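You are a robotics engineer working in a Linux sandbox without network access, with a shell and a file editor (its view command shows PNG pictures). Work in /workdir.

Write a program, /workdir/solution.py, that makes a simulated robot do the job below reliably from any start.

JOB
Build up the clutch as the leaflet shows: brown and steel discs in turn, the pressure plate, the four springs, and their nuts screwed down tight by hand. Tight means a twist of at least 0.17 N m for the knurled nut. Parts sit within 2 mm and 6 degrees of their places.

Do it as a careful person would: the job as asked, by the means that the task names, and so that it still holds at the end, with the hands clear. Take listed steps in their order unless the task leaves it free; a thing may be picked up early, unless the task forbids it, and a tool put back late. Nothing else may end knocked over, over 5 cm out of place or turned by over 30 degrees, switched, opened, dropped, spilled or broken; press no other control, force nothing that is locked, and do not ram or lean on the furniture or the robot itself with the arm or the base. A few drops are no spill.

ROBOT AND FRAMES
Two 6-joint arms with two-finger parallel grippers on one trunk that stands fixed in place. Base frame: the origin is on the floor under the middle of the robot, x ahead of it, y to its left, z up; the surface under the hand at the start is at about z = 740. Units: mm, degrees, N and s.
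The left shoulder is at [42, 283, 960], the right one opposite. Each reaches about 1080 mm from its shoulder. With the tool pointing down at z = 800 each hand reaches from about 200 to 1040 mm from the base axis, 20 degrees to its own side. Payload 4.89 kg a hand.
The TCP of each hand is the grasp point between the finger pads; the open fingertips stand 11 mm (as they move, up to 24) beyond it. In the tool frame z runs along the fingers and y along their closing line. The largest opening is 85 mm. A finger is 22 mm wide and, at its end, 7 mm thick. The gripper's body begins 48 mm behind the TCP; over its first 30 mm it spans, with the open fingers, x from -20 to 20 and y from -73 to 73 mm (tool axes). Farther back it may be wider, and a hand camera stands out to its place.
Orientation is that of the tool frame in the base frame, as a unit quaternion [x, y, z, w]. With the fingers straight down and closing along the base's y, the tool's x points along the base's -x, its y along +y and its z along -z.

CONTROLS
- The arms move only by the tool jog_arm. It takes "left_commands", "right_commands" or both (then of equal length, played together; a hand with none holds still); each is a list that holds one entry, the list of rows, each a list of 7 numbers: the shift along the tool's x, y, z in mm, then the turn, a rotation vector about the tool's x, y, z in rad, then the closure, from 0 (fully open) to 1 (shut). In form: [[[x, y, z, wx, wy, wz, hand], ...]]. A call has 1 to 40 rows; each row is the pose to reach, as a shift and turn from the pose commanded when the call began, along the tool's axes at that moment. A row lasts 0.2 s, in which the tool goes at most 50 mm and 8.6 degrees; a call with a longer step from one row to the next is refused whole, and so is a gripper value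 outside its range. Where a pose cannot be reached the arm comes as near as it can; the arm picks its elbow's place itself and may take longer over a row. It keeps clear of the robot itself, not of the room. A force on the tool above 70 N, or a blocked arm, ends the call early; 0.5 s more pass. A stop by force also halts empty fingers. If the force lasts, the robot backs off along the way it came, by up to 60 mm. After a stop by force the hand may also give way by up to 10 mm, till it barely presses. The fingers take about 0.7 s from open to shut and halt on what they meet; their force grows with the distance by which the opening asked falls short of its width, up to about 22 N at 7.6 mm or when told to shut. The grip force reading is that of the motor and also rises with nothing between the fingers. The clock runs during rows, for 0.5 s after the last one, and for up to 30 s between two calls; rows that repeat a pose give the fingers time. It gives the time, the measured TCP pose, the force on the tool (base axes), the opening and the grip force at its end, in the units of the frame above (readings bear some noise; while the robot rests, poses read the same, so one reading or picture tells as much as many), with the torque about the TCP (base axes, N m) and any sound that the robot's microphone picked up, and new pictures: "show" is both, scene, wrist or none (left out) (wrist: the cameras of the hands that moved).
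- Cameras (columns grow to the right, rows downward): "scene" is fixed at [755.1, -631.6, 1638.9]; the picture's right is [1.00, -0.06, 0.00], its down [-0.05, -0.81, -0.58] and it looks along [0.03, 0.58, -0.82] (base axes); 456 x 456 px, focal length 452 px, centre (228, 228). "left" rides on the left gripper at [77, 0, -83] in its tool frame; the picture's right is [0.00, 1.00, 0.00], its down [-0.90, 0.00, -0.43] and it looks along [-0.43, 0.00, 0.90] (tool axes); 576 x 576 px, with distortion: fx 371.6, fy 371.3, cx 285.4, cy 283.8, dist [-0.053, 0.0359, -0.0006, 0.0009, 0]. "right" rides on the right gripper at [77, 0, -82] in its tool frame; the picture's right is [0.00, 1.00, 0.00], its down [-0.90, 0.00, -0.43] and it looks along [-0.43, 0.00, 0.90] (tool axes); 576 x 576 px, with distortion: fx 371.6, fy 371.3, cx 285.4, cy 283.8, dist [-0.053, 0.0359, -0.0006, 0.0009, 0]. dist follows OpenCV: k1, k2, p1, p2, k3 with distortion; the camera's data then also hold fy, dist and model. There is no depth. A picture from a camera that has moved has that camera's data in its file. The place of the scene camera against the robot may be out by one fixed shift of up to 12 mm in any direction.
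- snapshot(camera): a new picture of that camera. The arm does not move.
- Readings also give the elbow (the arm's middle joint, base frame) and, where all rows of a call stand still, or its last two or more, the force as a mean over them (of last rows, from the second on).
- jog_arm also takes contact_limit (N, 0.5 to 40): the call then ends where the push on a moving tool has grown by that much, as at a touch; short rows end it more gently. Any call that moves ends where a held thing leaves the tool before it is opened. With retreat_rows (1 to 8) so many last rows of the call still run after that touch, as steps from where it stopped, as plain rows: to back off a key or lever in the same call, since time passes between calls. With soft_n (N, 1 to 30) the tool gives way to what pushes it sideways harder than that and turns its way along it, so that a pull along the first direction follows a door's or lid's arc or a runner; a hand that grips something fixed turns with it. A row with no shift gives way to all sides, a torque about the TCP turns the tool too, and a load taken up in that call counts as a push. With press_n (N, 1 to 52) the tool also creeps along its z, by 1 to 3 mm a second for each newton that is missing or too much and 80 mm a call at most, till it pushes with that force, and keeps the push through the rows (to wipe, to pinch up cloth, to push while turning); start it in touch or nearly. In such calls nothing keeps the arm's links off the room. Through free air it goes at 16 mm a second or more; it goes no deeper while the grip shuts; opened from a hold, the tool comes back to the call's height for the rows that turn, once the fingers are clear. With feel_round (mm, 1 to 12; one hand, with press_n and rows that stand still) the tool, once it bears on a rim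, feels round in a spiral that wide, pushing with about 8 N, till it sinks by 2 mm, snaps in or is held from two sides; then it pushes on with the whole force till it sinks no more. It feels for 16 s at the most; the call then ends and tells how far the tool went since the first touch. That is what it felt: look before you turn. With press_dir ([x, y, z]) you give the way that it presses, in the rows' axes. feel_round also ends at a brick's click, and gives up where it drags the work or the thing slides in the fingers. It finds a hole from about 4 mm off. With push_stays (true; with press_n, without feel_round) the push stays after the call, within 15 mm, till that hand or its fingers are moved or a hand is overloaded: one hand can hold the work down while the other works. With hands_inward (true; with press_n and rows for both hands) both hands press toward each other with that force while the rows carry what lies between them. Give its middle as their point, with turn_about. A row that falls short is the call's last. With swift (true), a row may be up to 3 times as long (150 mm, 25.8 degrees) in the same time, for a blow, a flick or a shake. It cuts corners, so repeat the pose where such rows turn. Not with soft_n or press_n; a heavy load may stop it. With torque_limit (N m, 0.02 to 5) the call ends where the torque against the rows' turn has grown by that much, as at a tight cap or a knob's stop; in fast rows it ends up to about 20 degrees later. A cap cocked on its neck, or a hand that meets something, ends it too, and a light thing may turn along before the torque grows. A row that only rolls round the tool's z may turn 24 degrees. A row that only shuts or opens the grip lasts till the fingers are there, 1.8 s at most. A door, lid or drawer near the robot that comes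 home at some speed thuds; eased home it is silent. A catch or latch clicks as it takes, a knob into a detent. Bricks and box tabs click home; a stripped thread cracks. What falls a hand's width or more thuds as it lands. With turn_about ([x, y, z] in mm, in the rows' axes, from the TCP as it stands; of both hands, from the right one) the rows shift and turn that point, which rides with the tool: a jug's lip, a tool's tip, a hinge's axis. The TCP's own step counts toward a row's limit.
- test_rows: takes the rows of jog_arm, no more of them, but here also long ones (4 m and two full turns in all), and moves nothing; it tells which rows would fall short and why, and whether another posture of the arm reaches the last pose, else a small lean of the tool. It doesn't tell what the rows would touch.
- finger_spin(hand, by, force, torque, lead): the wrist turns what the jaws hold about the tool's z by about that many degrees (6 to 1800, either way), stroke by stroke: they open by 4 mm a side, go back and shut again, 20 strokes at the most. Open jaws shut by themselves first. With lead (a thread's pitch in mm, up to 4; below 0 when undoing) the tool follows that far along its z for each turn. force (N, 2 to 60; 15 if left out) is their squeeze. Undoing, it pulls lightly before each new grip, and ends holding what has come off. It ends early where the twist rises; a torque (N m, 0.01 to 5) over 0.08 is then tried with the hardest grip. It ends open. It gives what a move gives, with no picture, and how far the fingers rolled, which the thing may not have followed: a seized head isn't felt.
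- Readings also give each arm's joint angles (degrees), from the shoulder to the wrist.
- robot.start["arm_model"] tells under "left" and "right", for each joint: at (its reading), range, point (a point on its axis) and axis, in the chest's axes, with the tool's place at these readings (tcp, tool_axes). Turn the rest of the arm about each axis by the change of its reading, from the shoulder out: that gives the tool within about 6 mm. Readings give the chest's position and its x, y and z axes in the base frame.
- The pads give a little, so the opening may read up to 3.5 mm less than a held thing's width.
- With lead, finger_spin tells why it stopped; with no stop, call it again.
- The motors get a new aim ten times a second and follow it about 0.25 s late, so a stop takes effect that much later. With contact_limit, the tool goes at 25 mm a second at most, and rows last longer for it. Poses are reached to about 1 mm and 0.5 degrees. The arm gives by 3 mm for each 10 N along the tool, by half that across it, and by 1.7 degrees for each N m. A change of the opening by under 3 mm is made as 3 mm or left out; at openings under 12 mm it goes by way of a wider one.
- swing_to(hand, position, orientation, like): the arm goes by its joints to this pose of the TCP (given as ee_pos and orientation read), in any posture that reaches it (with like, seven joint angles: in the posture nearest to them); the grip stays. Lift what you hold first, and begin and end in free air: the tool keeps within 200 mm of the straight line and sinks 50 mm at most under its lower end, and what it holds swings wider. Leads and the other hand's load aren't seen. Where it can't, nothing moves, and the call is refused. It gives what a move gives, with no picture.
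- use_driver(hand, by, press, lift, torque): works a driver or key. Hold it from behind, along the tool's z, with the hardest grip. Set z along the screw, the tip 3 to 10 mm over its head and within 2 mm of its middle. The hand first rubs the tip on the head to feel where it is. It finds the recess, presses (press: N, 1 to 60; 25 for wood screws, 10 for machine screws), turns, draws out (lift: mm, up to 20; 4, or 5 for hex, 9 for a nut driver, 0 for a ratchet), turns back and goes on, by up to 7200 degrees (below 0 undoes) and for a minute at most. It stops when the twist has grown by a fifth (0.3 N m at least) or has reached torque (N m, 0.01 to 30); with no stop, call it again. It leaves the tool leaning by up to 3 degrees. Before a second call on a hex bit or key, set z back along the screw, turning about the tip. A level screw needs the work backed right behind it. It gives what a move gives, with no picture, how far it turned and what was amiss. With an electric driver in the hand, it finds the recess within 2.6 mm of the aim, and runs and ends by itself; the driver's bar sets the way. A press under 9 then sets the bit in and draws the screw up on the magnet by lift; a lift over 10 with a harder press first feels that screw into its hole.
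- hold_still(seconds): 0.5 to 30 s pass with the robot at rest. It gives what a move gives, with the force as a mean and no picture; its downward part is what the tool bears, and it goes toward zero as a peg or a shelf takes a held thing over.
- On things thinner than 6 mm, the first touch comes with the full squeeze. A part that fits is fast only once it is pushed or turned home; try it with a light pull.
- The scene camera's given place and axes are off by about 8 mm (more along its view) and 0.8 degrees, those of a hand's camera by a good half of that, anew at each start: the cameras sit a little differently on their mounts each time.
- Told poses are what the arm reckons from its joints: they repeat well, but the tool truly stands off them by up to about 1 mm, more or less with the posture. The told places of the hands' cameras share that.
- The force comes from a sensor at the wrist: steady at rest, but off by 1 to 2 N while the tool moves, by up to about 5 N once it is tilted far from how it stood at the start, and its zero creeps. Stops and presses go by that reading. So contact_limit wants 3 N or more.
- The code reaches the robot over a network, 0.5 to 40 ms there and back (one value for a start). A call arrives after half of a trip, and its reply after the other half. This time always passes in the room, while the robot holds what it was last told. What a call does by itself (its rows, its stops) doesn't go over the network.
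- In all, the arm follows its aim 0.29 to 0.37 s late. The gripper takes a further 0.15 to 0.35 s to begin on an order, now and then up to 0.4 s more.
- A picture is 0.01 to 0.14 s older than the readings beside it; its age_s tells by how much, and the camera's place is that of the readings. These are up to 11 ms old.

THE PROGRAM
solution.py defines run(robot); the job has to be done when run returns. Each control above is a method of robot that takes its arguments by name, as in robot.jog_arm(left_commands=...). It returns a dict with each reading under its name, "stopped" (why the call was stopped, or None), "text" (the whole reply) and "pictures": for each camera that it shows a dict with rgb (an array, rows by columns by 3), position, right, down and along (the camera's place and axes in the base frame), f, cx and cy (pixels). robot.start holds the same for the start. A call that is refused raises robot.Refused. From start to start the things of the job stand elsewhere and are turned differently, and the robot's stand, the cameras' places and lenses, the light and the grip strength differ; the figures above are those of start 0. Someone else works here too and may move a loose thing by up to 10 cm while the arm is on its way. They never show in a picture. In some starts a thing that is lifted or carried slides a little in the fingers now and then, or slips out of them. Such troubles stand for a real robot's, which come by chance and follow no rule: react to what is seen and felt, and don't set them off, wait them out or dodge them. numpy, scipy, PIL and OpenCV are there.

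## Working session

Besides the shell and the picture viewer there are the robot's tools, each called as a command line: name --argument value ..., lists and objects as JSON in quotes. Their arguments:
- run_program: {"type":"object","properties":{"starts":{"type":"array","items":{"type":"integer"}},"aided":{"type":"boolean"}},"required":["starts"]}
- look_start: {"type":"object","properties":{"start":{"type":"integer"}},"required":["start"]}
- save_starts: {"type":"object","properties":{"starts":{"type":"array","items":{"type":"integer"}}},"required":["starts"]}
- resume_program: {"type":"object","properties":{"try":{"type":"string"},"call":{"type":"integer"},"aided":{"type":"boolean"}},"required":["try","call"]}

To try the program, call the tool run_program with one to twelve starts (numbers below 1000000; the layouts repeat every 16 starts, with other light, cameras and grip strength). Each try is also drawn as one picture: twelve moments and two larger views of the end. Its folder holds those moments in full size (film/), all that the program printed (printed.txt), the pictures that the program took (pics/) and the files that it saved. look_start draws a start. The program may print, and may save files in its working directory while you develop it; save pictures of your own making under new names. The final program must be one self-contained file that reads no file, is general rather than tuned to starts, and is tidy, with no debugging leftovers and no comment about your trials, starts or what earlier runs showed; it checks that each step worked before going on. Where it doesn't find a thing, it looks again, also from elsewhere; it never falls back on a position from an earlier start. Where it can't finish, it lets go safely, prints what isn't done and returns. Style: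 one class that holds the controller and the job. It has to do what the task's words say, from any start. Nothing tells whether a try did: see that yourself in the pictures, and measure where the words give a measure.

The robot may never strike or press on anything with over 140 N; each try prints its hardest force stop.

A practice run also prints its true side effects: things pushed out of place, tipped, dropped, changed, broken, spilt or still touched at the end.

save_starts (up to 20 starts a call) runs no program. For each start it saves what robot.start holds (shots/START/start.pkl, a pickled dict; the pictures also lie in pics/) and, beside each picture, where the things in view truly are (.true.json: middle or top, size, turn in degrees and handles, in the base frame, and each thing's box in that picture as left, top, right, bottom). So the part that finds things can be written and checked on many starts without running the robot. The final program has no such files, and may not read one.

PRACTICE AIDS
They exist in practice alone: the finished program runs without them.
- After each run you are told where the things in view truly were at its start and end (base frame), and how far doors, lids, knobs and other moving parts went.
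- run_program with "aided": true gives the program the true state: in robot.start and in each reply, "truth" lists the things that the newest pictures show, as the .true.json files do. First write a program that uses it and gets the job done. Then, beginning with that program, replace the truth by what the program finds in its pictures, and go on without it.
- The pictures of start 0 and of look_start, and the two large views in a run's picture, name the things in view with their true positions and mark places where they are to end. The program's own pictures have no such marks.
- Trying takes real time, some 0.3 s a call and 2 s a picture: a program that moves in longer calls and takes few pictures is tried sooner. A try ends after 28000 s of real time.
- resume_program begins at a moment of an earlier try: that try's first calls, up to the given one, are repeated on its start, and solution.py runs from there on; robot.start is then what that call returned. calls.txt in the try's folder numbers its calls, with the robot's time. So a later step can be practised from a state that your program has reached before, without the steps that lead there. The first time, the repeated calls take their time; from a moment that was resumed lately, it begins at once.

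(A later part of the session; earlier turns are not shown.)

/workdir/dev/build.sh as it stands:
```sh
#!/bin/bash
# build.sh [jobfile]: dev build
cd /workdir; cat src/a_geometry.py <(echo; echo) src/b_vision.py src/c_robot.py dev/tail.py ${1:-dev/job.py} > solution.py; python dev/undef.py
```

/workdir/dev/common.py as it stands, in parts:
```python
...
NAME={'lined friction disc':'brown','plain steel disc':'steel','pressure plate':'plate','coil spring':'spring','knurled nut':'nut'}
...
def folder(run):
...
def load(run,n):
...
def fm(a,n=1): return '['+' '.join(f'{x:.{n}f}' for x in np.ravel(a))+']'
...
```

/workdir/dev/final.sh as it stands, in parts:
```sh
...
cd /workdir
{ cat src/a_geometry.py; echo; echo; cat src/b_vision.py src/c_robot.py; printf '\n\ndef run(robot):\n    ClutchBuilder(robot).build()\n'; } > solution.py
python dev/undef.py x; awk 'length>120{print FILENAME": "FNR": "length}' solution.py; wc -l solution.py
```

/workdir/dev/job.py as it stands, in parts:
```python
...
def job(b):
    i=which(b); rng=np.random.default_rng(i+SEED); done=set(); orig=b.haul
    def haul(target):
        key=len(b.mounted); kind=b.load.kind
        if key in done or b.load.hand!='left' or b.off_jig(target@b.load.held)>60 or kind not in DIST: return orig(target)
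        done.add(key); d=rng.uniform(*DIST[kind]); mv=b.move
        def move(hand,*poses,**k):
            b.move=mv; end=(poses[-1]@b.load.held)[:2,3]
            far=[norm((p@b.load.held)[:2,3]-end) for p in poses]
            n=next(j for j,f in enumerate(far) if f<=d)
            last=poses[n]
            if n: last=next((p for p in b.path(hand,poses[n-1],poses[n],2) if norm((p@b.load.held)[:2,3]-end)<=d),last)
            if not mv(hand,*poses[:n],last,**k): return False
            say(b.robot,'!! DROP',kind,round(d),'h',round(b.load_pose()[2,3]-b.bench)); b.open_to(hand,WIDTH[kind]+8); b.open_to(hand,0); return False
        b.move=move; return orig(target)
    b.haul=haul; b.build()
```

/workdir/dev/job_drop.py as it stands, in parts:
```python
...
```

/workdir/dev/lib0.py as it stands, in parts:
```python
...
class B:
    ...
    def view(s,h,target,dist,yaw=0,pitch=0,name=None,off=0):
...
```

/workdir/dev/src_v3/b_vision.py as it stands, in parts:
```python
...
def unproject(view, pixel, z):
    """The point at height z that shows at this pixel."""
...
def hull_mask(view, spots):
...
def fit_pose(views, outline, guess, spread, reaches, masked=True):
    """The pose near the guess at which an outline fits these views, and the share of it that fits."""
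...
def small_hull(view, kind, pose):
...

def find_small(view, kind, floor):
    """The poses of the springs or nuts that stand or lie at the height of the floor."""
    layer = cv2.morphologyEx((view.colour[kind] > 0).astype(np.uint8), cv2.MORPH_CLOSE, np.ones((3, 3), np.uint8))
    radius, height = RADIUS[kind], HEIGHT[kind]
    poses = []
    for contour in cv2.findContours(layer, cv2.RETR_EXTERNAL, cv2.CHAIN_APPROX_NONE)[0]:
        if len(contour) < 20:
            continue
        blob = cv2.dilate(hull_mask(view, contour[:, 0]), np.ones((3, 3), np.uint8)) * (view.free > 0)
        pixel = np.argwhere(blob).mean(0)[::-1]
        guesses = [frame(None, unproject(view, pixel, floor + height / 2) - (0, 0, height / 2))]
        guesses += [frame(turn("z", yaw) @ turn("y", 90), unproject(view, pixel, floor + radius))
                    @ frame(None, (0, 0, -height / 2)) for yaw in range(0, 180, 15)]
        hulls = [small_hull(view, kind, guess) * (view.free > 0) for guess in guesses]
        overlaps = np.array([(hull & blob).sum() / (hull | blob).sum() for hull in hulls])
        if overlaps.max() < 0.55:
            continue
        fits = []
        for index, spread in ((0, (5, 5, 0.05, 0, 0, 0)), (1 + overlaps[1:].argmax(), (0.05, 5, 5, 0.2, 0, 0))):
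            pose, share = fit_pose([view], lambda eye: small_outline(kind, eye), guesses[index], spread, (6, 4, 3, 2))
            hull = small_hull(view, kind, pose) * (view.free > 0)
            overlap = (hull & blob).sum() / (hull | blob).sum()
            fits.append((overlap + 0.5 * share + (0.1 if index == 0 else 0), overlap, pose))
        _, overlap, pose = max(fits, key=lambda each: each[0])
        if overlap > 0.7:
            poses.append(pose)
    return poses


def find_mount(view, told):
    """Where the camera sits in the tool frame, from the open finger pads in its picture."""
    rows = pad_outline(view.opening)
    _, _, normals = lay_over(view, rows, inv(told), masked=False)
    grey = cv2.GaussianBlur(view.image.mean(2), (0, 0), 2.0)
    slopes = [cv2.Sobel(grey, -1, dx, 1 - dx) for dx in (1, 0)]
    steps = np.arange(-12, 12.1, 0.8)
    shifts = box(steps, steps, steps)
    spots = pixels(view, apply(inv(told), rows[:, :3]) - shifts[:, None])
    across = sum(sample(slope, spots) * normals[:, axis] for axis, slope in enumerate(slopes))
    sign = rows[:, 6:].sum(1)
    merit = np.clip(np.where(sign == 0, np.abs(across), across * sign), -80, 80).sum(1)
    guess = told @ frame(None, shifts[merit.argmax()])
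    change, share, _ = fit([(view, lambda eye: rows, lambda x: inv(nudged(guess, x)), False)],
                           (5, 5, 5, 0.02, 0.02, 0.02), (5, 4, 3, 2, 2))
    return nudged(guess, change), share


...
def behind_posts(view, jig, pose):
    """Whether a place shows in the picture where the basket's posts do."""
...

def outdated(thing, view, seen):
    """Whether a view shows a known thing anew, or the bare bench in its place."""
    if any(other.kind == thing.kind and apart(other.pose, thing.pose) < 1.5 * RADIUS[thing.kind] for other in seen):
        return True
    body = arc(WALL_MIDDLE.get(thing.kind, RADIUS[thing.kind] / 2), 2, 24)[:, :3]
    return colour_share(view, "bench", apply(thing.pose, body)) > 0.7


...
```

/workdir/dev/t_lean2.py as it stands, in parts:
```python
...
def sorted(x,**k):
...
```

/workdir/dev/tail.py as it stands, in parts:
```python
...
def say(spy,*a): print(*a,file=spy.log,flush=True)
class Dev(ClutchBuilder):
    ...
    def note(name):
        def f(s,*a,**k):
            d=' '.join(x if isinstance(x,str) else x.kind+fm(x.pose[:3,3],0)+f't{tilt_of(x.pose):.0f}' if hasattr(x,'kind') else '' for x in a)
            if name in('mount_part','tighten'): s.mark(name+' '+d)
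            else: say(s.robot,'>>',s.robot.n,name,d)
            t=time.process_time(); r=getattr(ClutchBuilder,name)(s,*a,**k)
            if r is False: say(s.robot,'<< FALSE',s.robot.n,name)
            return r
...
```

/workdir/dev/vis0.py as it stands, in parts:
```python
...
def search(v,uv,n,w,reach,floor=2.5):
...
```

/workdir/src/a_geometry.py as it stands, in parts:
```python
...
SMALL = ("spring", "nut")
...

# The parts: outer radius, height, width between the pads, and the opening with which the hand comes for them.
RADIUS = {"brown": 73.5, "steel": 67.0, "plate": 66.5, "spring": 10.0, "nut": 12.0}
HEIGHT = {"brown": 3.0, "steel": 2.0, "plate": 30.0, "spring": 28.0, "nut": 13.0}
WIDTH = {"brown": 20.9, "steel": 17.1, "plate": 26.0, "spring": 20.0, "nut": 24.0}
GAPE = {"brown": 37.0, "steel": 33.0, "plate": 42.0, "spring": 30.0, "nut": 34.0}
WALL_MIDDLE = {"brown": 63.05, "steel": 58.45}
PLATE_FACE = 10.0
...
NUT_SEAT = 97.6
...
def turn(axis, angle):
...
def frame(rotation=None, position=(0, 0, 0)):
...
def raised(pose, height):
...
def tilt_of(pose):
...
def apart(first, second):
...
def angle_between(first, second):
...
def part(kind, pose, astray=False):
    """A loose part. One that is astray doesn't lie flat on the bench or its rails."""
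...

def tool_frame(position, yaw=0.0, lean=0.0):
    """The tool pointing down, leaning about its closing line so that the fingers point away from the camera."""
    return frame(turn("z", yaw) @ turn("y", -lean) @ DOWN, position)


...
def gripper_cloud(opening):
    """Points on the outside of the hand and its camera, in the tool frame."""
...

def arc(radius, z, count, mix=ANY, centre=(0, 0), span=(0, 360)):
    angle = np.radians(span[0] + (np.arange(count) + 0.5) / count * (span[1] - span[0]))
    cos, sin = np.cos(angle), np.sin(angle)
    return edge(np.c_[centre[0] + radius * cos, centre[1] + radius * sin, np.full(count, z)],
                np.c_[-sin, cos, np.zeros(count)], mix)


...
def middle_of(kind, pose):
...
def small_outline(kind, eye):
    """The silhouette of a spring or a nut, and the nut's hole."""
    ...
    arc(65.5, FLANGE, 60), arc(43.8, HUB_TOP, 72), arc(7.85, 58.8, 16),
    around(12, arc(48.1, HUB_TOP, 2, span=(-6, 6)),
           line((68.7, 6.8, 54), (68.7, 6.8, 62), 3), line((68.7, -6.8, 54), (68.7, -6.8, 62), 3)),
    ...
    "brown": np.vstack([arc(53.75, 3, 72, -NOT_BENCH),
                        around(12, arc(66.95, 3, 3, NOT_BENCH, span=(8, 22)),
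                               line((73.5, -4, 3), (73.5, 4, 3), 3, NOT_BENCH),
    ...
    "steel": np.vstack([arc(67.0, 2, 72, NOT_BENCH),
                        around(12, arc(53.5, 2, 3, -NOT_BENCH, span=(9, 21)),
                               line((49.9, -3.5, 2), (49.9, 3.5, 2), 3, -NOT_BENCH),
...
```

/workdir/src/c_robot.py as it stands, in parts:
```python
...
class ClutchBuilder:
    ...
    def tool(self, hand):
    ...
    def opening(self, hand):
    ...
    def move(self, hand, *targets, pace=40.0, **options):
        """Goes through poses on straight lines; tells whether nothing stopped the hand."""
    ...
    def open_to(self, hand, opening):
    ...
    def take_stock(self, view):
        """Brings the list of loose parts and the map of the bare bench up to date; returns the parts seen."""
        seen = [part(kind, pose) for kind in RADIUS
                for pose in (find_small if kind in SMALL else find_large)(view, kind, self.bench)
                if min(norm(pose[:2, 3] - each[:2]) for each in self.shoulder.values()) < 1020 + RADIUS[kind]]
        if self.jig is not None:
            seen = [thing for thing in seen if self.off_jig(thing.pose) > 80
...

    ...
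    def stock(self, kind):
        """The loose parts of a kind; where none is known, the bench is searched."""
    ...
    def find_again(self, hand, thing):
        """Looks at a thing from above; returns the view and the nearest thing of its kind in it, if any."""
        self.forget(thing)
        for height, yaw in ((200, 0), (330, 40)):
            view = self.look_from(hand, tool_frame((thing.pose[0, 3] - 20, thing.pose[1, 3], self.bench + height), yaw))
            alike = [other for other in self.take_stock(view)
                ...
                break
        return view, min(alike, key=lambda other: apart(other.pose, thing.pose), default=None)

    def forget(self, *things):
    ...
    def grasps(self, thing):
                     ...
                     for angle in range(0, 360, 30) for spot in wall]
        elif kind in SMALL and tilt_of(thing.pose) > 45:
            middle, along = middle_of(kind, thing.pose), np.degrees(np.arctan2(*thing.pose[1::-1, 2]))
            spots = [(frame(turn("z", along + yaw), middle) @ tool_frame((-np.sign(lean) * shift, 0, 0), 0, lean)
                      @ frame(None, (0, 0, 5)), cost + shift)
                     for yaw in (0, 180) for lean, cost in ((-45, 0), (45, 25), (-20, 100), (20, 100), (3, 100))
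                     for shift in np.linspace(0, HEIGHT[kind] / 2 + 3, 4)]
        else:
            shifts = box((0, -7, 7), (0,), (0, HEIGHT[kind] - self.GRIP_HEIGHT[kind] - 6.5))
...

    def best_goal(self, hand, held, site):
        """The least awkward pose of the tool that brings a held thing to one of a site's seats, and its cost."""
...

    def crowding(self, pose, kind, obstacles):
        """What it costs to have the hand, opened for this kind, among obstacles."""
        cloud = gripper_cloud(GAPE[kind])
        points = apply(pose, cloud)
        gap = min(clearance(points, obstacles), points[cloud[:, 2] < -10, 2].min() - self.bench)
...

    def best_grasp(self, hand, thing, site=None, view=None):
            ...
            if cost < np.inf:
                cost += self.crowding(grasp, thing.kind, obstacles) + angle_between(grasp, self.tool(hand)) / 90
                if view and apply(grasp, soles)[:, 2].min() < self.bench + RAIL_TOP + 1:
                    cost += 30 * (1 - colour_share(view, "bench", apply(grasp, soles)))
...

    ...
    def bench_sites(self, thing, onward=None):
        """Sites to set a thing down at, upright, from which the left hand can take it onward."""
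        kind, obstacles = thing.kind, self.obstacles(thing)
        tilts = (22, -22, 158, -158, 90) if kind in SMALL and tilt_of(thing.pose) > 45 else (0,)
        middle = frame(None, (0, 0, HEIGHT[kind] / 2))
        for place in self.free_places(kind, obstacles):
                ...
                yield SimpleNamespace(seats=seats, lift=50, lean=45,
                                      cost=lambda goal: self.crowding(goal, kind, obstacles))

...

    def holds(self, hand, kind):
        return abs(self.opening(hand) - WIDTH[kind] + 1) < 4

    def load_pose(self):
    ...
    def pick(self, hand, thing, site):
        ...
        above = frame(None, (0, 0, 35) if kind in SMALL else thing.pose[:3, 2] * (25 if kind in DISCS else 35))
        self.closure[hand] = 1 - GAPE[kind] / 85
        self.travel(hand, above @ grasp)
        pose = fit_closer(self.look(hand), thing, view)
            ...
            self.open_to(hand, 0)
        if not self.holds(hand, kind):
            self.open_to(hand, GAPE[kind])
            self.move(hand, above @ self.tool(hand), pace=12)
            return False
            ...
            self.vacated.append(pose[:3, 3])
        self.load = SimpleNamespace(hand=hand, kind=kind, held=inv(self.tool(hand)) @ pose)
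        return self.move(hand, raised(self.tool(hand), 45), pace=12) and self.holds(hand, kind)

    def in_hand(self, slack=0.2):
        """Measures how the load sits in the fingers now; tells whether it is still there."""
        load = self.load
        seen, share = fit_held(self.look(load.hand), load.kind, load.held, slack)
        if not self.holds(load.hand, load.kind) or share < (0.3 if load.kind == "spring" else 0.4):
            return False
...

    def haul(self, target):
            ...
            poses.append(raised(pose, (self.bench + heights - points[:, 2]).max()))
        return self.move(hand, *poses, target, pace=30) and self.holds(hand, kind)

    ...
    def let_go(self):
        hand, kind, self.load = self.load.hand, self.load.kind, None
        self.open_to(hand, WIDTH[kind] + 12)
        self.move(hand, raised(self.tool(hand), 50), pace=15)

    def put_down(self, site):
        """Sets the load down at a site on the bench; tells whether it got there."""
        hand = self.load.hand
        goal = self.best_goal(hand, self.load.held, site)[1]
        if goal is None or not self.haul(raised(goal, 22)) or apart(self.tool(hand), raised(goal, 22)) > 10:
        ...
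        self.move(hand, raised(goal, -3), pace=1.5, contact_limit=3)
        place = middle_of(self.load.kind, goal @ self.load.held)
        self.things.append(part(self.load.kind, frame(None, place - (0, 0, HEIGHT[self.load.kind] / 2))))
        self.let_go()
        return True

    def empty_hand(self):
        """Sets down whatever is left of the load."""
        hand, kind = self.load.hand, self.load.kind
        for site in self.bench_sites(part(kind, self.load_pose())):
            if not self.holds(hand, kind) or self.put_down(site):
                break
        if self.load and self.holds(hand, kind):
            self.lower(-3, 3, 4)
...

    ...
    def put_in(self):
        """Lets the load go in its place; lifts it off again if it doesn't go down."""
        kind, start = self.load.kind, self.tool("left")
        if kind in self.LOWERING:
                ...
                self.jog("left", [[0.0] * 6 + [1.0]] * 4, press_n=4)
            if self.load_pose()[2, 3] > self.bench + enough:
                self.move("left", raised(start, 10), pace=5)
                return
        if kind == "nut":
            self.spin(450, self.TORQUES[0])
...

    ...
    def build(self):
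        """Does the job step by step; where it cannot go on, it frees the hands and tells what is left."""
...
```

View /workdir/view/v.png

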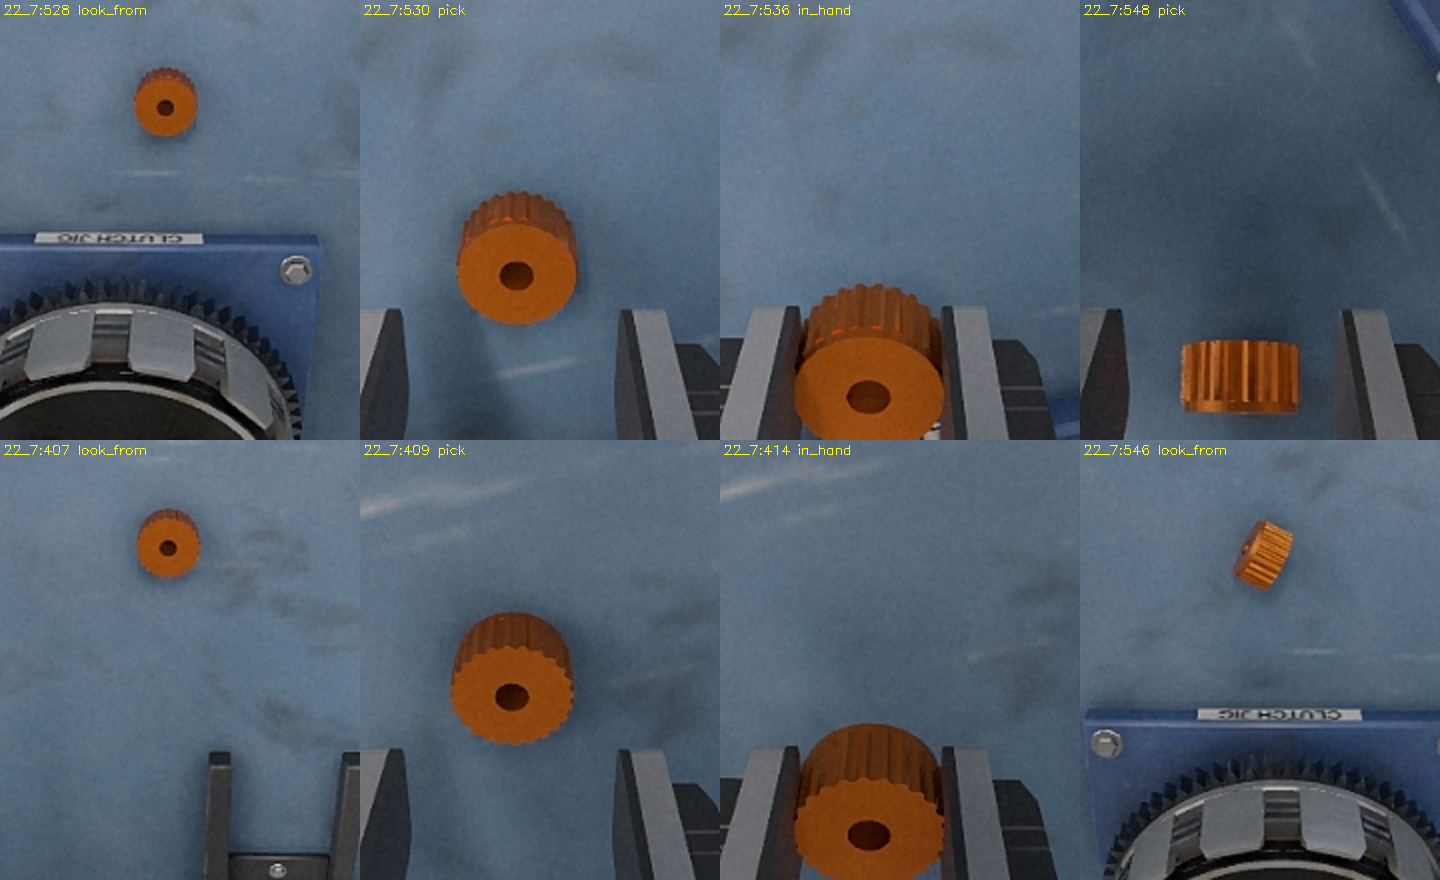

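```bash
cd /workdir; cp -r src dev/src_v4; python - <<'E'
def edit(p,pairs):
    s=open(p).read()
    for a,b in pairs:
        assert s.count(a)==1,(s.count(a),a)
        s=s.replace(a,b)
    open(p,'w').write(s)

edit('src/a_geometry.py',[
('''# The parts: outer radius, height, width between the pads, and the opening with which the hand comes for them.
''','''# The parts: outer radius, height, width between the pads, and how much wider the hand opens to come for them.
'''),
('''GAPE = {"brown": 37.0, "steel": 33.0, "plate": 42.0, "spring": 30.0, "nut": 34.0}
''','''ROOM = {"brown": 16.0, "steel": 16.0, "plate": 16.0, "spring": 10.0, "nut": 10.0}
'''),
('''def tool_frame(position''','''def upturned(kind, pose):
    """The pose of a part that fills the same room the other way up."""
    return pose @ frame(turn("x", 180), (0, 0, HEIGHT[kind]))


def span(kind, held):
    """The width between the pads of a part that has this pose in the tool frame."""
    return HEIGHT[kind] if kind in SMALL and abs(held[1, 2]) > 0.7 else WIDTH[kind]


def tool_frame(position'''),
('''centre=(0, 0), span=(0, 360)):
    angle = np.radians(span[0] + (np.arange(count) + 0.5) / count * (span[1] - span[0]))''',
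'''centre=(0, 0), ends=(0, 360)):
    angle = np.radians(ends[0] + (np.arange(count) + 0.5) / count * (ends[1] - ends[0]))'''),
('span=(-6, 6)','ends=(-6, 6)'),('span=(8, 22)','ends=(8, 22)'),('span=(9, 21)','ends=(9, 21)'),
])

s=open('src/b_vision.py').read()
old=s[s.index('def find_small('):s.index('def find_mount(')]
new='''def fit_blob(view, kind, floor, spots):
    """The pose of the spring or nut that fills the hull of these pixels, or None."""
    def overlap(pose):
        hull = small_hull(view, kind, pose) * (view.free > 0)
        return (hull & blob).sum() / (hull | blob).sum()

    blob = cv2.dilate(hull_mask(view, spots), np.ones((3, 3), np.uint8)) * (view.free > 0)
    pixel, to_foot = np.argwhere(blob).mean(0)[::-1], frame(None, (0, 0, -HEIGHT[kind] / 2))
    standing = frame(None, unproject(view, pixel, floor + HEIGHT[kind] / 2)) @ to_foot
    lying = max((frame(turn("z", yaw) @ turn("y", 90), unproject(view, pixel, floor + RADIUS[kind])) @ to_foot
                 for yaw in range(0, 180, 15)), key=overlap)
    if max(overlap(standing), overlap(lying)) < 0.55:
        return None
    fits = [fit_pose([view], lambda eye: small_outline(kind, eye), guess, spread, (6, 4, 3, 2))
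            for guess, spread in ((standing, (5, 5, 0.05, 0, 0, 0)), (lying, (0.05, 5, 5, 0.2, 0, 0)))]
    pose, _ = max(fits, key=lambda each: overlap(each[0]) + 0.5 * each[1] + (0.1 if each is fits[0] else 0))
    return pose if overlap(pose) > 0.7 else None


def find_small(view, kind, floor):
    """The poses of the springs or nuts that stand or lie at the height of the floor, singly or two together."""
    layer = cv2.morphologyEx((view.colour[kind] > 0).astype(np.uint8), cv2.MORPH_CLOSE, np.ones((3, 3), np.uint8))
    contours = cv2.findContours(layer, cv2.RETR_EXTERNAL, cv2.CHAIN_APPROX_NONE)[0]
    poses = []
    for spots in (contour[:, 0] for contour in contours if len(contour) >= 20):
        offsets = spots - spots.mean(0)
        side = offsets @ np.linalg.eigh(offsets.T @ offsets)[1][:, 1] > 0
        for pieces in ([spots], [spots[side], spots[~side]]):
            fits = [fit_blob(view, kind, floor, piece) for piece in pieces]
            if all(pose is not None for pose in fits):
                poses += fits
                break
    return poses


'''
edit('src/b_vision.py',[(old,new),
('''def outdated(thing, view, seen):''','''def same_way_up(thing, known):
    """A nut that is seen anew, with its top to the side where it is known to be; pictures don't tell that."""
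    for other in known:
        if (thing.kind == other.kind == "nut" and thing.pose[:3, 2] @ other.pose[:3, 2] < -0.5
                and norm(middle_of("nut", thing.pose) - middle_of("nut", other.pose)) < 22):
            return part("nut", upturned("nut", thing.pose))
    return thing


def outdated(thing, view, seen):''')])

edit('src/c_robot.py',[
('''        seen = [part(kind, pose) for kind in RADIUS
''','''        seen = [same_way_up(part(kind, pose), self.things) for kind in RADIUS
'''),
('''        self.forget(thing)
        for height, yaw in ((200, 0), (330, 40)):''','''        for height, yaw in ((200, 0), (330, 40)):'''),
('''                break
        return view, min(alike''','''                break
        self.forget(thing)
        return view, min(alike'''),
('''        elif kind in SMALL and tilt_of(thing.pose) > 45:
            middle, along = middle_of(kind, thing.pose), np.degrees(np.arctan2(*thing.pose[1::-1, 2]))
            spots = [(frame(turn("z", along + yaw), middle) @ tool_frame((-np.sign(lean) * shift, 0, 0), 0, lean)
                      @ frame(None, (0, 0, 5)), cost + shift)
                     for yaw in (0, 180) for lean, cost in ((-45, 0), (45, 25), (-20, 100), (20, 100), (3, 100))
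                     for shift in np.linspace(0, HEIGHT[kind] / 2 + 3, 4)]
''','''        elif kind in SMALL and thing.pose[2, 2] < 0.7:
            middle, along = middle_of(kind, thing.pose), np.degrees(np.arctan2(*thing.pose[1::-1, 2]))
            lying = tilt_of(thing.pose) > 45
            ways = [(yaw, lean, shift, cost + shift) for yaw in range(0, 360, 180 if lying else 30)
                    for lean, cost in ((-45, 0), (45, 25), (-20, 100), (20, 100), (3, 100))
                    for shift in np.linspace(0, HEIGHT[kind] / 2 + 3, 4 if lying else 1)]
            ways += [(yaw, lean, 0, 150) for yaw in (-90, 90) for lean in (3, 15, -15, 30, -30)]
            spots = [(frame(turn("z", along + yaw), middle) @ tool_frame((-np.sign(lean) * shift, 0, 0), 0, lean)
                      @ frame(None, (0, 0, 5 if lying else 4)), cost) for yaw, lean, shift, cost in ways]
'''),
('''    def crowding(self, pose, kind, obstacles):
        """What it costs to have the hand, opened for this kind, among obstacles."""
        cloud = gripper_cloud(GAPE[kind])
''','''    def crowding(self, pose, opening, obstacles):
        """What it costs to have the open hand among obstacles."""
        cloud = gripper_cloud(opening)
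'''),
('''                cost += self.crowding(grasp, thing.kind, obstacles) + angle_between(grasp, self.tool(hand)) / 90
''','''                opening = span(thing.kind, inv(grasp) @ thing.pose) + ROOM[thing.kind]
                cost += self.crowding(grasp, opening, obstacles) + angle_between(grasp, self.tool(hand)) / 90
'''),
('''        """Sites to set a thing down at, upright, from which the left hand can take it onward."""
        kind, obstacles = thing.kind, self.obstacles(thing)
        tilts = (22, -22, 158, -158, 90) if kind in SMALL and tilt_of(thing.pose) > 45 else (0,)
''','''        """Sites to set a thing down at, upright or nearer to it, from which the left hand can take it onward."""
        kind, obstacles, tilts = thing.kind, self.obstacles(thing), (0,)
        if kind in SMALL and tilt_of(thing.pose) > 45:
            tilts = (22, -22, 90, -90) if kind == "nut" else (22, -22, 90, 158, -158)
        elif kind == "nut" and thing.pose[2, 2] < 0:
            tilts = (105, -105, 180)
'''),
('cost=lambda goal: self.crowding(goal, kind, obstacles))','cost=lambda goal: self.crowding(goal, WIDTH[kind] + ROOM[kind], obstacles))'),
('''    def holds(self, hand, kind):
        return abs(self.opening(hand) - WIDTH[kind] + 1) < 4
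''','''    def holds(self):
        return abs(self.opening(self.load.hand) - span(self.load.kind, self.load.held) + 1) < 4
'''),
('''        self.closure[hand] = 1 - GAPE[kind] / 85
''','''        opening = span(kind, held) + ROOM[kind]
        self.closure[hand] = 1 - opening / 85
'''),
('''        if not self.holds(hand, kind):
            self.open_to(hand, GAPE[kind])
''','''        self.load = SimpleNamespace(hand=hand, kind=kind, held=inv(self.tool(hand)) @ pose)
        if not self.holds():
            self.load = None
            self.open_to(hand, opening)
'''),
('''        self.load = SimpleNamespace(hand=hand, kind=kind, held=inv(self.tool(hand)) @ pose)
        return self.move(hand, raised(self.tool(hand), 45), pace=12) and self.holds(hand, kind)''',
'''        return self.move(hand, raised(self.tool(hand), 45), pace=12) and self.holds()'''),
('if not self.holds(load.hand, load.kind) or','if not self.holds() or'),
('target, pace=30) and self.holds(hand, kind)','target, pace=30) and self.holds()'),
('''        hand, kind, self.load = self.load.hand, self.load.kind, None
        self.open_to(hand, WIDTH[kind] + 12)
        self.move(hand, raised(self.tool(hand), 50), pace=15)
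''','''        load, self.load = self.load, None
        self.open_to(load.hand, span(load.kind, load.held) + 12)
        self.move(load.hand, raised(self.tool(load.hand), 50), pace=15)
'''),
('''        hand = self.load.hand
        goal = self.best_goal(hand, self.load.held, site)[1]''','''        hand, kind = self.load.hand, self.load.kind
        goal = self.best_goal(hand, self.load.held, site)[1]'''),
('''        place = middle_of(self.load.kind, goal @ self.load.held)
        self.things.append(part(self.load.kind, frame(None, place - (0, 0, HEIGHT[self.load.kind] / 2))))
''','''        pose = goal @ self.load.held
        if kind != "nut" or pose[2, 2] > 0.7:
            pose = frame(None, middle_of(kind, pose) - (0, 0, HEIGHT[kind] / 2))
        self.things.append(part(kind, pose))
'''),
('''        hand, kind = self.load.hand, self.load.kind
        for site in self.bench_sites(part(kind, self.load_pose())):
            if not self.holds(hand, kind) or self.put_down(site):
                break
        if self.load and self.holds(hand, kind):''','''        for site in self.bench_sites(part(self.load.kind, self.load_pose())):
            if not self.holds() or self.put_down(site):
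                break
        if self.load and self.holds():'''),
('''        """Lets the load go in its place; lifts it off again if it doesn't go down."""
''','''        """Lets the load go in its place, or lifts it off again if it doesn't go down or sinks past the thread."""
'''),
('''            if self.load_pose()[2, 3] > self.bench + enough:
                self.move("left", raised(start, 10), pace=5)
                return
''','''            height = self.load_pose()[2, 3] - self.bench
            upside_down = kind == "nut" and height < NUT_SEAT + 3
            if upside_down:
                self.load.held = upturned(kind, self.load.held)
            if upside_down or height > enough:
                self.move("left", raised(start, 10), pace=5)
                return
'''),
])
E
grep -n "GAPE" src/*.py dev/tail.py dev/job_drop.py; dev/final.sh; cp solution.py dev/cand.py; cp dev/final_v1.py solution.py; cat dev/common.py
python - <<'E'
# nut height after the press, from the logs: tool z at the press less tool z at the last in_hand look, plus the hover height
import re,glob
H=[]
for f in sorted(glob.glob('/workdir/runs/0[12][0-9]_start*/log.txt')):
    if int(f.split('/')[-2][:3]) not in (19,22): continue
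    L=open(f).read().split('\n')
    for i,l in enumerate(L):
        if 'press_n' in l:
            import pickle
            n=[int(x.split()[0]) for x in L[:i] if 'LOOK in_hand' in x][-1]
            d=pickle.load(open(f.replace('log.txt',f'v{n:03d}.pkl'),'rb'))
            z=float(re.search(r't\d+ \[\S+ \S+ (\S+)\]',l).group(1))
            H.append(round(112+z-d['tool'][2,3],1))
print(sorted(H))
E
```

```text
unused {'run'}
1444 solution.py
import sys,pickle,json,time,glob
DEBUG=0
exec(open('/workdir/src/a_geometry.py').read()+open('/workdir/src/b_vision.py').read())
NAME={'lined friction disc':'brown','plain steel disc':'steel','pressure plate':'plate','coil spring':'spring','knurled nut':'nut'}
def cal(pic,tool,op):
    told=inv(tool)@camera_frame(pic); v=make_view(pic,tool,op,told,np.ones(3)); M,sh=find_mount(v,told); return M,find_balance(v,M),sh
def start_view(i,h):
    s=pickle.load(open(f'/workdir/shots/{i}/start.pkl','rb'))
    pic=s['pictures'][h]; tool=frame(Rotation.from_quat(s[h+'_orientation']).as_matrix(),s[h+'_ee_pos']); op=s[h+'_opening']
    M,W,sh=cal(pic,tool,op); return make_view(pic,tool,op,M,W),sh
COL={'bench':(120,90,60),'dark':(0,0,0),'steel':(255,255,255),'brown':(30,80,140),'spring':(0,255,255),'nut':(0,100,255)}
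def bgr(v): return np.clip(v.image,0,255).astype(np.uint8)[:,:,::-1].copy()
def paint(v):
    o=np.full(v.image.shape,(160,0,160),np.uint8)
    for k,c in COL.items(): o[v.colour[k]>0]=c
    return o
def draw(im,v,rows,pose,col=(0,0,255),sc=1):
    r,sp,n=lay_over(v,rows,inv(v.camera)@pose)
    for p in sp: cv2.circle(im,tuple(np.round((p+.5)*sc*16-8).astype(int)),14,col,-1,cv2.LINE_AA,4)
def folder(run):
    run=str(run)
    if '_' in run: a,b=run.split('_'); return f'/workdir/runs/{int(a):03d}_start{b}'
    return sorted(glob.glob(f'/workdir/runs/{int(run):03d}_*'))[0]
def load(run,n):
    d=pickle.load(open(folder(run)+f'/v{int(n):03d}.pkl','rb'))
    v=make_view(d['pic'],d['tool'],d['opening'],d['mount'],d['balance']); T=d['truth']; v.d=d
    v.T=[t for t in (T['things'] if isinstance(T,dict) else T or []) if t['name'] in NAME]; return v
def fm(a,n=1): return '['+' '.join(f'{x:.{n}f}' for x in np.ravel(a))+']'
def rv(P): return np.degrees(Rotation.from_matrix(P[:3,:3]).as_rotvec())
def montage(ims,nc,name='v'):
    ims=list(ims)
    while len(ims)%nc: ims.append(ims[0]*0)
    cv2.imwrite(f'/workdir/view/{name}.png',np.vstack([np.hstack(ims[i:i+nc]) for i in range(0,len(ims),nc)]))
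[np.float64(98.8), np.float64(102.1), np.float64(102.5), np.float64(102.7), np.float64(102.9), np.float64(103.0), np.float64(103.2), np.float64(103.3), np.float64(103.3), np.float64(103.3), np.float64(103.4), np.float64(103.4), np.float64(103.4), np.float64(103.4), np.float64(103.5), np.float64(103.5), np.float64(103.5), np.float64(103.5), np.float64(103.5), np.float64(103.5), np.float64(103.5), np.float64(103.6), np.float64(103.6), np.float64(103.6), np.float64(103.6), np.float64(103.6), np.float64(103.6), np.float64(103.6), np.float64(103.6), np.float64(103.7), np.float64(103.7), np.float64(103.7), np.float64(103.7), np.float64(103.7), np.float64(103.7), np.float64(103.8), np.float64(103.8), np.float64(103.8), np.float64(103.8), np.float64(103.9), np.float64(103.9), np.float64(103.9), np.float64(103.9), np.float64(104.0), np.float64(104.0), np.float64(104.0), np.float64(104.1), np.float64(104.1), np.float64(104.1), np.float64(104.1), np.float64(104.1), np.float64(104.2), np.float64(104.3), np.float64(104.4)]
```

```bash
cd /workdir; cat > dev/t_pair.py <<'E'
exec(open('/workdir/dev/common.py').read())
old={}; exec(open('/workdir/dev/src_v4/a_geometry.py').read()+open('/workdir/dev/src_v4/b_vision.py').read(),old)
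n=0; t0=t1=0
for run in sys.argv[1:]:
    for f in sorted(glob.glob(folder(run)+'/v*.pkl')):
        k=int(f.split('/v')[-1][:-4])
        if k>620: continue
        d=pickle.load(open(f,'rb'))
        if d['who']!='look_from': continue
        v=load(run,k); n+=1
        for kind in SMALL:
            t=time.time(); a=old['find_small'](v,kind,d['bench']); t0+=time.time()-t; t=time.time(); b=find_small(v,kind,d['bench']); t1+=time.time()-t
            def keep(p): return d['jig'] is None or (norm(p[:2,3]-d['jig'][:2,3])>80 and not behind_posts(v,d['jig'],p))
            for tag,x,y in(('NEW',b,a),('GONE',a,b)):
                for p in x:
                    if keep(p) and all(apart(p,q)>1 for q in y):
                        c=middle_of(kind,p); e=min([norm(c-t['centre']) for t in v.T if NAME[t['name']]==kind],default=999)
                        print(run,k,tag,kind,fm(c,0),f't{tilt_of(p):.0f} err {e:.1f}')
print(n,t0/n,t1/n)
E
python dev/t_pair.py 22_2 22_3 22_6 19_22 19_23 19_24 19_26 19_27 19_30 19_31 2>&1 | tail -70
```

```text
22_2 415 NEW nut [746 -232 746] t0 err 1.1
22_2 458 NEW nut [746 -232 746] t0 err 0.9
22_2 458 NEW nut [768 -221 746] t0 err 1.4
22_2 463 NEW nut [747 -233 746] t0 err 0.8
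22_2 463 NEW nut [769 -221 746] t0 err 0.5
22_2 512 NEW nut [745 -232 746] t0 err 1.6
22_2 512 NEW nut [767 -220 746] t0 err 1.9
22_2 517 NEW nut [769 -221 746] t0 err 0.3
22_2 517 NEW nut [747 -232 746] t0 err 0.4
22_2 519 NEW nut [769 -221 746] t0 err 0.4
22_2 519 NEW nut [747 -232 746] t0 err 0.4
22_2 523 NEW nut [770 -220 746] t0 err 0.9
22_2 523 NEW nut [748 -232 746] t0 err 1.1
22_2 525 NEW nut [770 -221 746] t0 err 0.9
22_2 525 NEW nut [748 -233 746] t0 err 1.4
22_2 530 NEW nut [768 -221 746] t0 err 1.1
22_2 530 NEW nut [746 -232 746] t0 err 1.1
22_2 533 NEW nut [769 -221 746] t0 err 0.3
22_2 533 NEW nut [748 -232 746] t0 err 0.8
22_2 535 NEW nut [770 -221 746] t0 err 0.9
22_2 535 NEW nut [748 -233 746] t0 err 1.2
22_2 545 NEW nut [748 -233 746] t0 err 1.3
22_2 545 NEW nut [770 -221 746] t0 err 1.0
22_2 550 NEW nut [746 -232 746] t0 err 1.1
22_2 550 NEW nut [768 -221 746] t0 err 1.1
22_2 552 NEW nut [768 -221 746] t0 err 0.7
22_2 552 NEW nut [747 -233 746] t0 err 0.6
22_2 554 NEW nut [768 -221 746] t0 err 0.6
22_2 554 NEW nut [747 -233 746] t0 err 0.6
22_2 557 NEW nut [769 -221 746] t0 err 0.3
22_2 557 NEW nut [748 -232 746] t0 err 0.6
22_2 559 NEW nut [1276 -312 746] t0 err 515.5
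22_2 559 NEW nut [1275 -284 746] t0 err 510.2
22_2 559 NEW nut [769 -222 746] t0 err 0.6
22_2 559 NEW nut [748 -233 746] t0 err 1.1
22_2 564 NEW nut [768 -221 746] t0 err 0.9
22_2 564 NEW nut [746 -233 746] t0 err 1.0
22_2 567 NEW nut [770 -221 746] t0 err 0.6
22_2 567 NEW nut [748 -232 746] t0 err 1.3
22_2 569 NEW nut [770 -221 746] t0 err 1.3
22_2 569 NEW nut [748 -233 746] t0 err 1.7
22_2 579 NEW nut [748 -233 746] t0 err 1.2
22_2 579 NEW nut [770 -221 746] t0 err 0.9
22_2 584 NEW nut [747 -232 746] t0 err 0.3
22_2 584 NEW nut [769 -220 746] t0 err 0.6
22_2 586 NEW nut [768 -221 746] t0 err 0.7
22_2 586 NEW nut [747 -233 746] t0 err 0.7
22_2 588 NEW nut [768 -222 746] t0 err 1.0
22_2 588 NEW nut [747 -233 746] t0 err 1.2
22_2 591 NEW nut [769 -221 746] t0 err 0.4
22_2 591 NEW nut [748 -232 746] t0 err 0.8
22_2 593 NEW nut [1274 -306 746] t0 err 512.5
22_2 593 NEW nut [1274 -284 746] t0 err 509.3
22_2 593 NEW nut [769 -221 746] t0 err 0.1
22_2 593 NEW nut [747 -233 746] t0 err 0.7
22_2 598 NEW nut [768 -221 746] t0 err 1.4
22_2 598 NEW nut [746 -232 746] t0 err 1.3
22_2 601 NEW nut [769 -221 746] t0 err 0.5
22_2 601 NEW nut [748 -232 746] t0 err 1.1
22_2 603 NEW nut [770 -220 746] t0 err 1.0
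22_2 603 NEW nut [748 -232 746] t0 err 0.7
22_2 613 NEW nut [748 -233 746] t0 err 1.0
22_2 613 NEW nut [769 -221 746] t0 err 0.5
22_2 618 NEW nut [746 -232 746] t0 err 1.1
22_2 618 NEW nut [768 -221 746] t0 err 1.0
22_2 620 NEW nut [769 -221 746] t0 err 0.5
22_2 620 NEW nut [747 -232 746] t0 err 0.4
22_6 318 NEW spring [818 2 751] t90 err 95.9
22_6 318 NEW spring [807 26 751] t90 err 81.4
499 0.11014900035514144 0.2301787957399785
```

```bash
cd /workdir; (echo "SEED=300; DIST=dict(spring=(105,150))"; cat dev/job_drop.py | sed 's/    b.haul=haul; b.build()/    b.haul=haul/'; cat <<'E'
    mp=b.mount_part
    def mount_part(kind,*a):
        if kind=='nut' and b.mounted.count('nut') in (0,2):
            b.stock('nut'); c=[t for t in b.things if t.kind=='nut' and t.pose[2,2]>0.9]; t=c[rng.integers(len(c))]; t.pose=upturned('nut',t.pose); say(b.robot,'!! FLIP',fm(t.pose[:3,3]))
        return mp(kind,*a)
    b.mount_part=mount_part; b.build()
E
) > dev/job.py; sed -i "s/f't{tilt_of(x.pose):.0f}' if/f't{np.degrees(np.arccos(np.clip(x.pose[2,2],-1,1))):.0f}' if/" dev/tail.py; dev/build.sh
```

```text
(no output)
```

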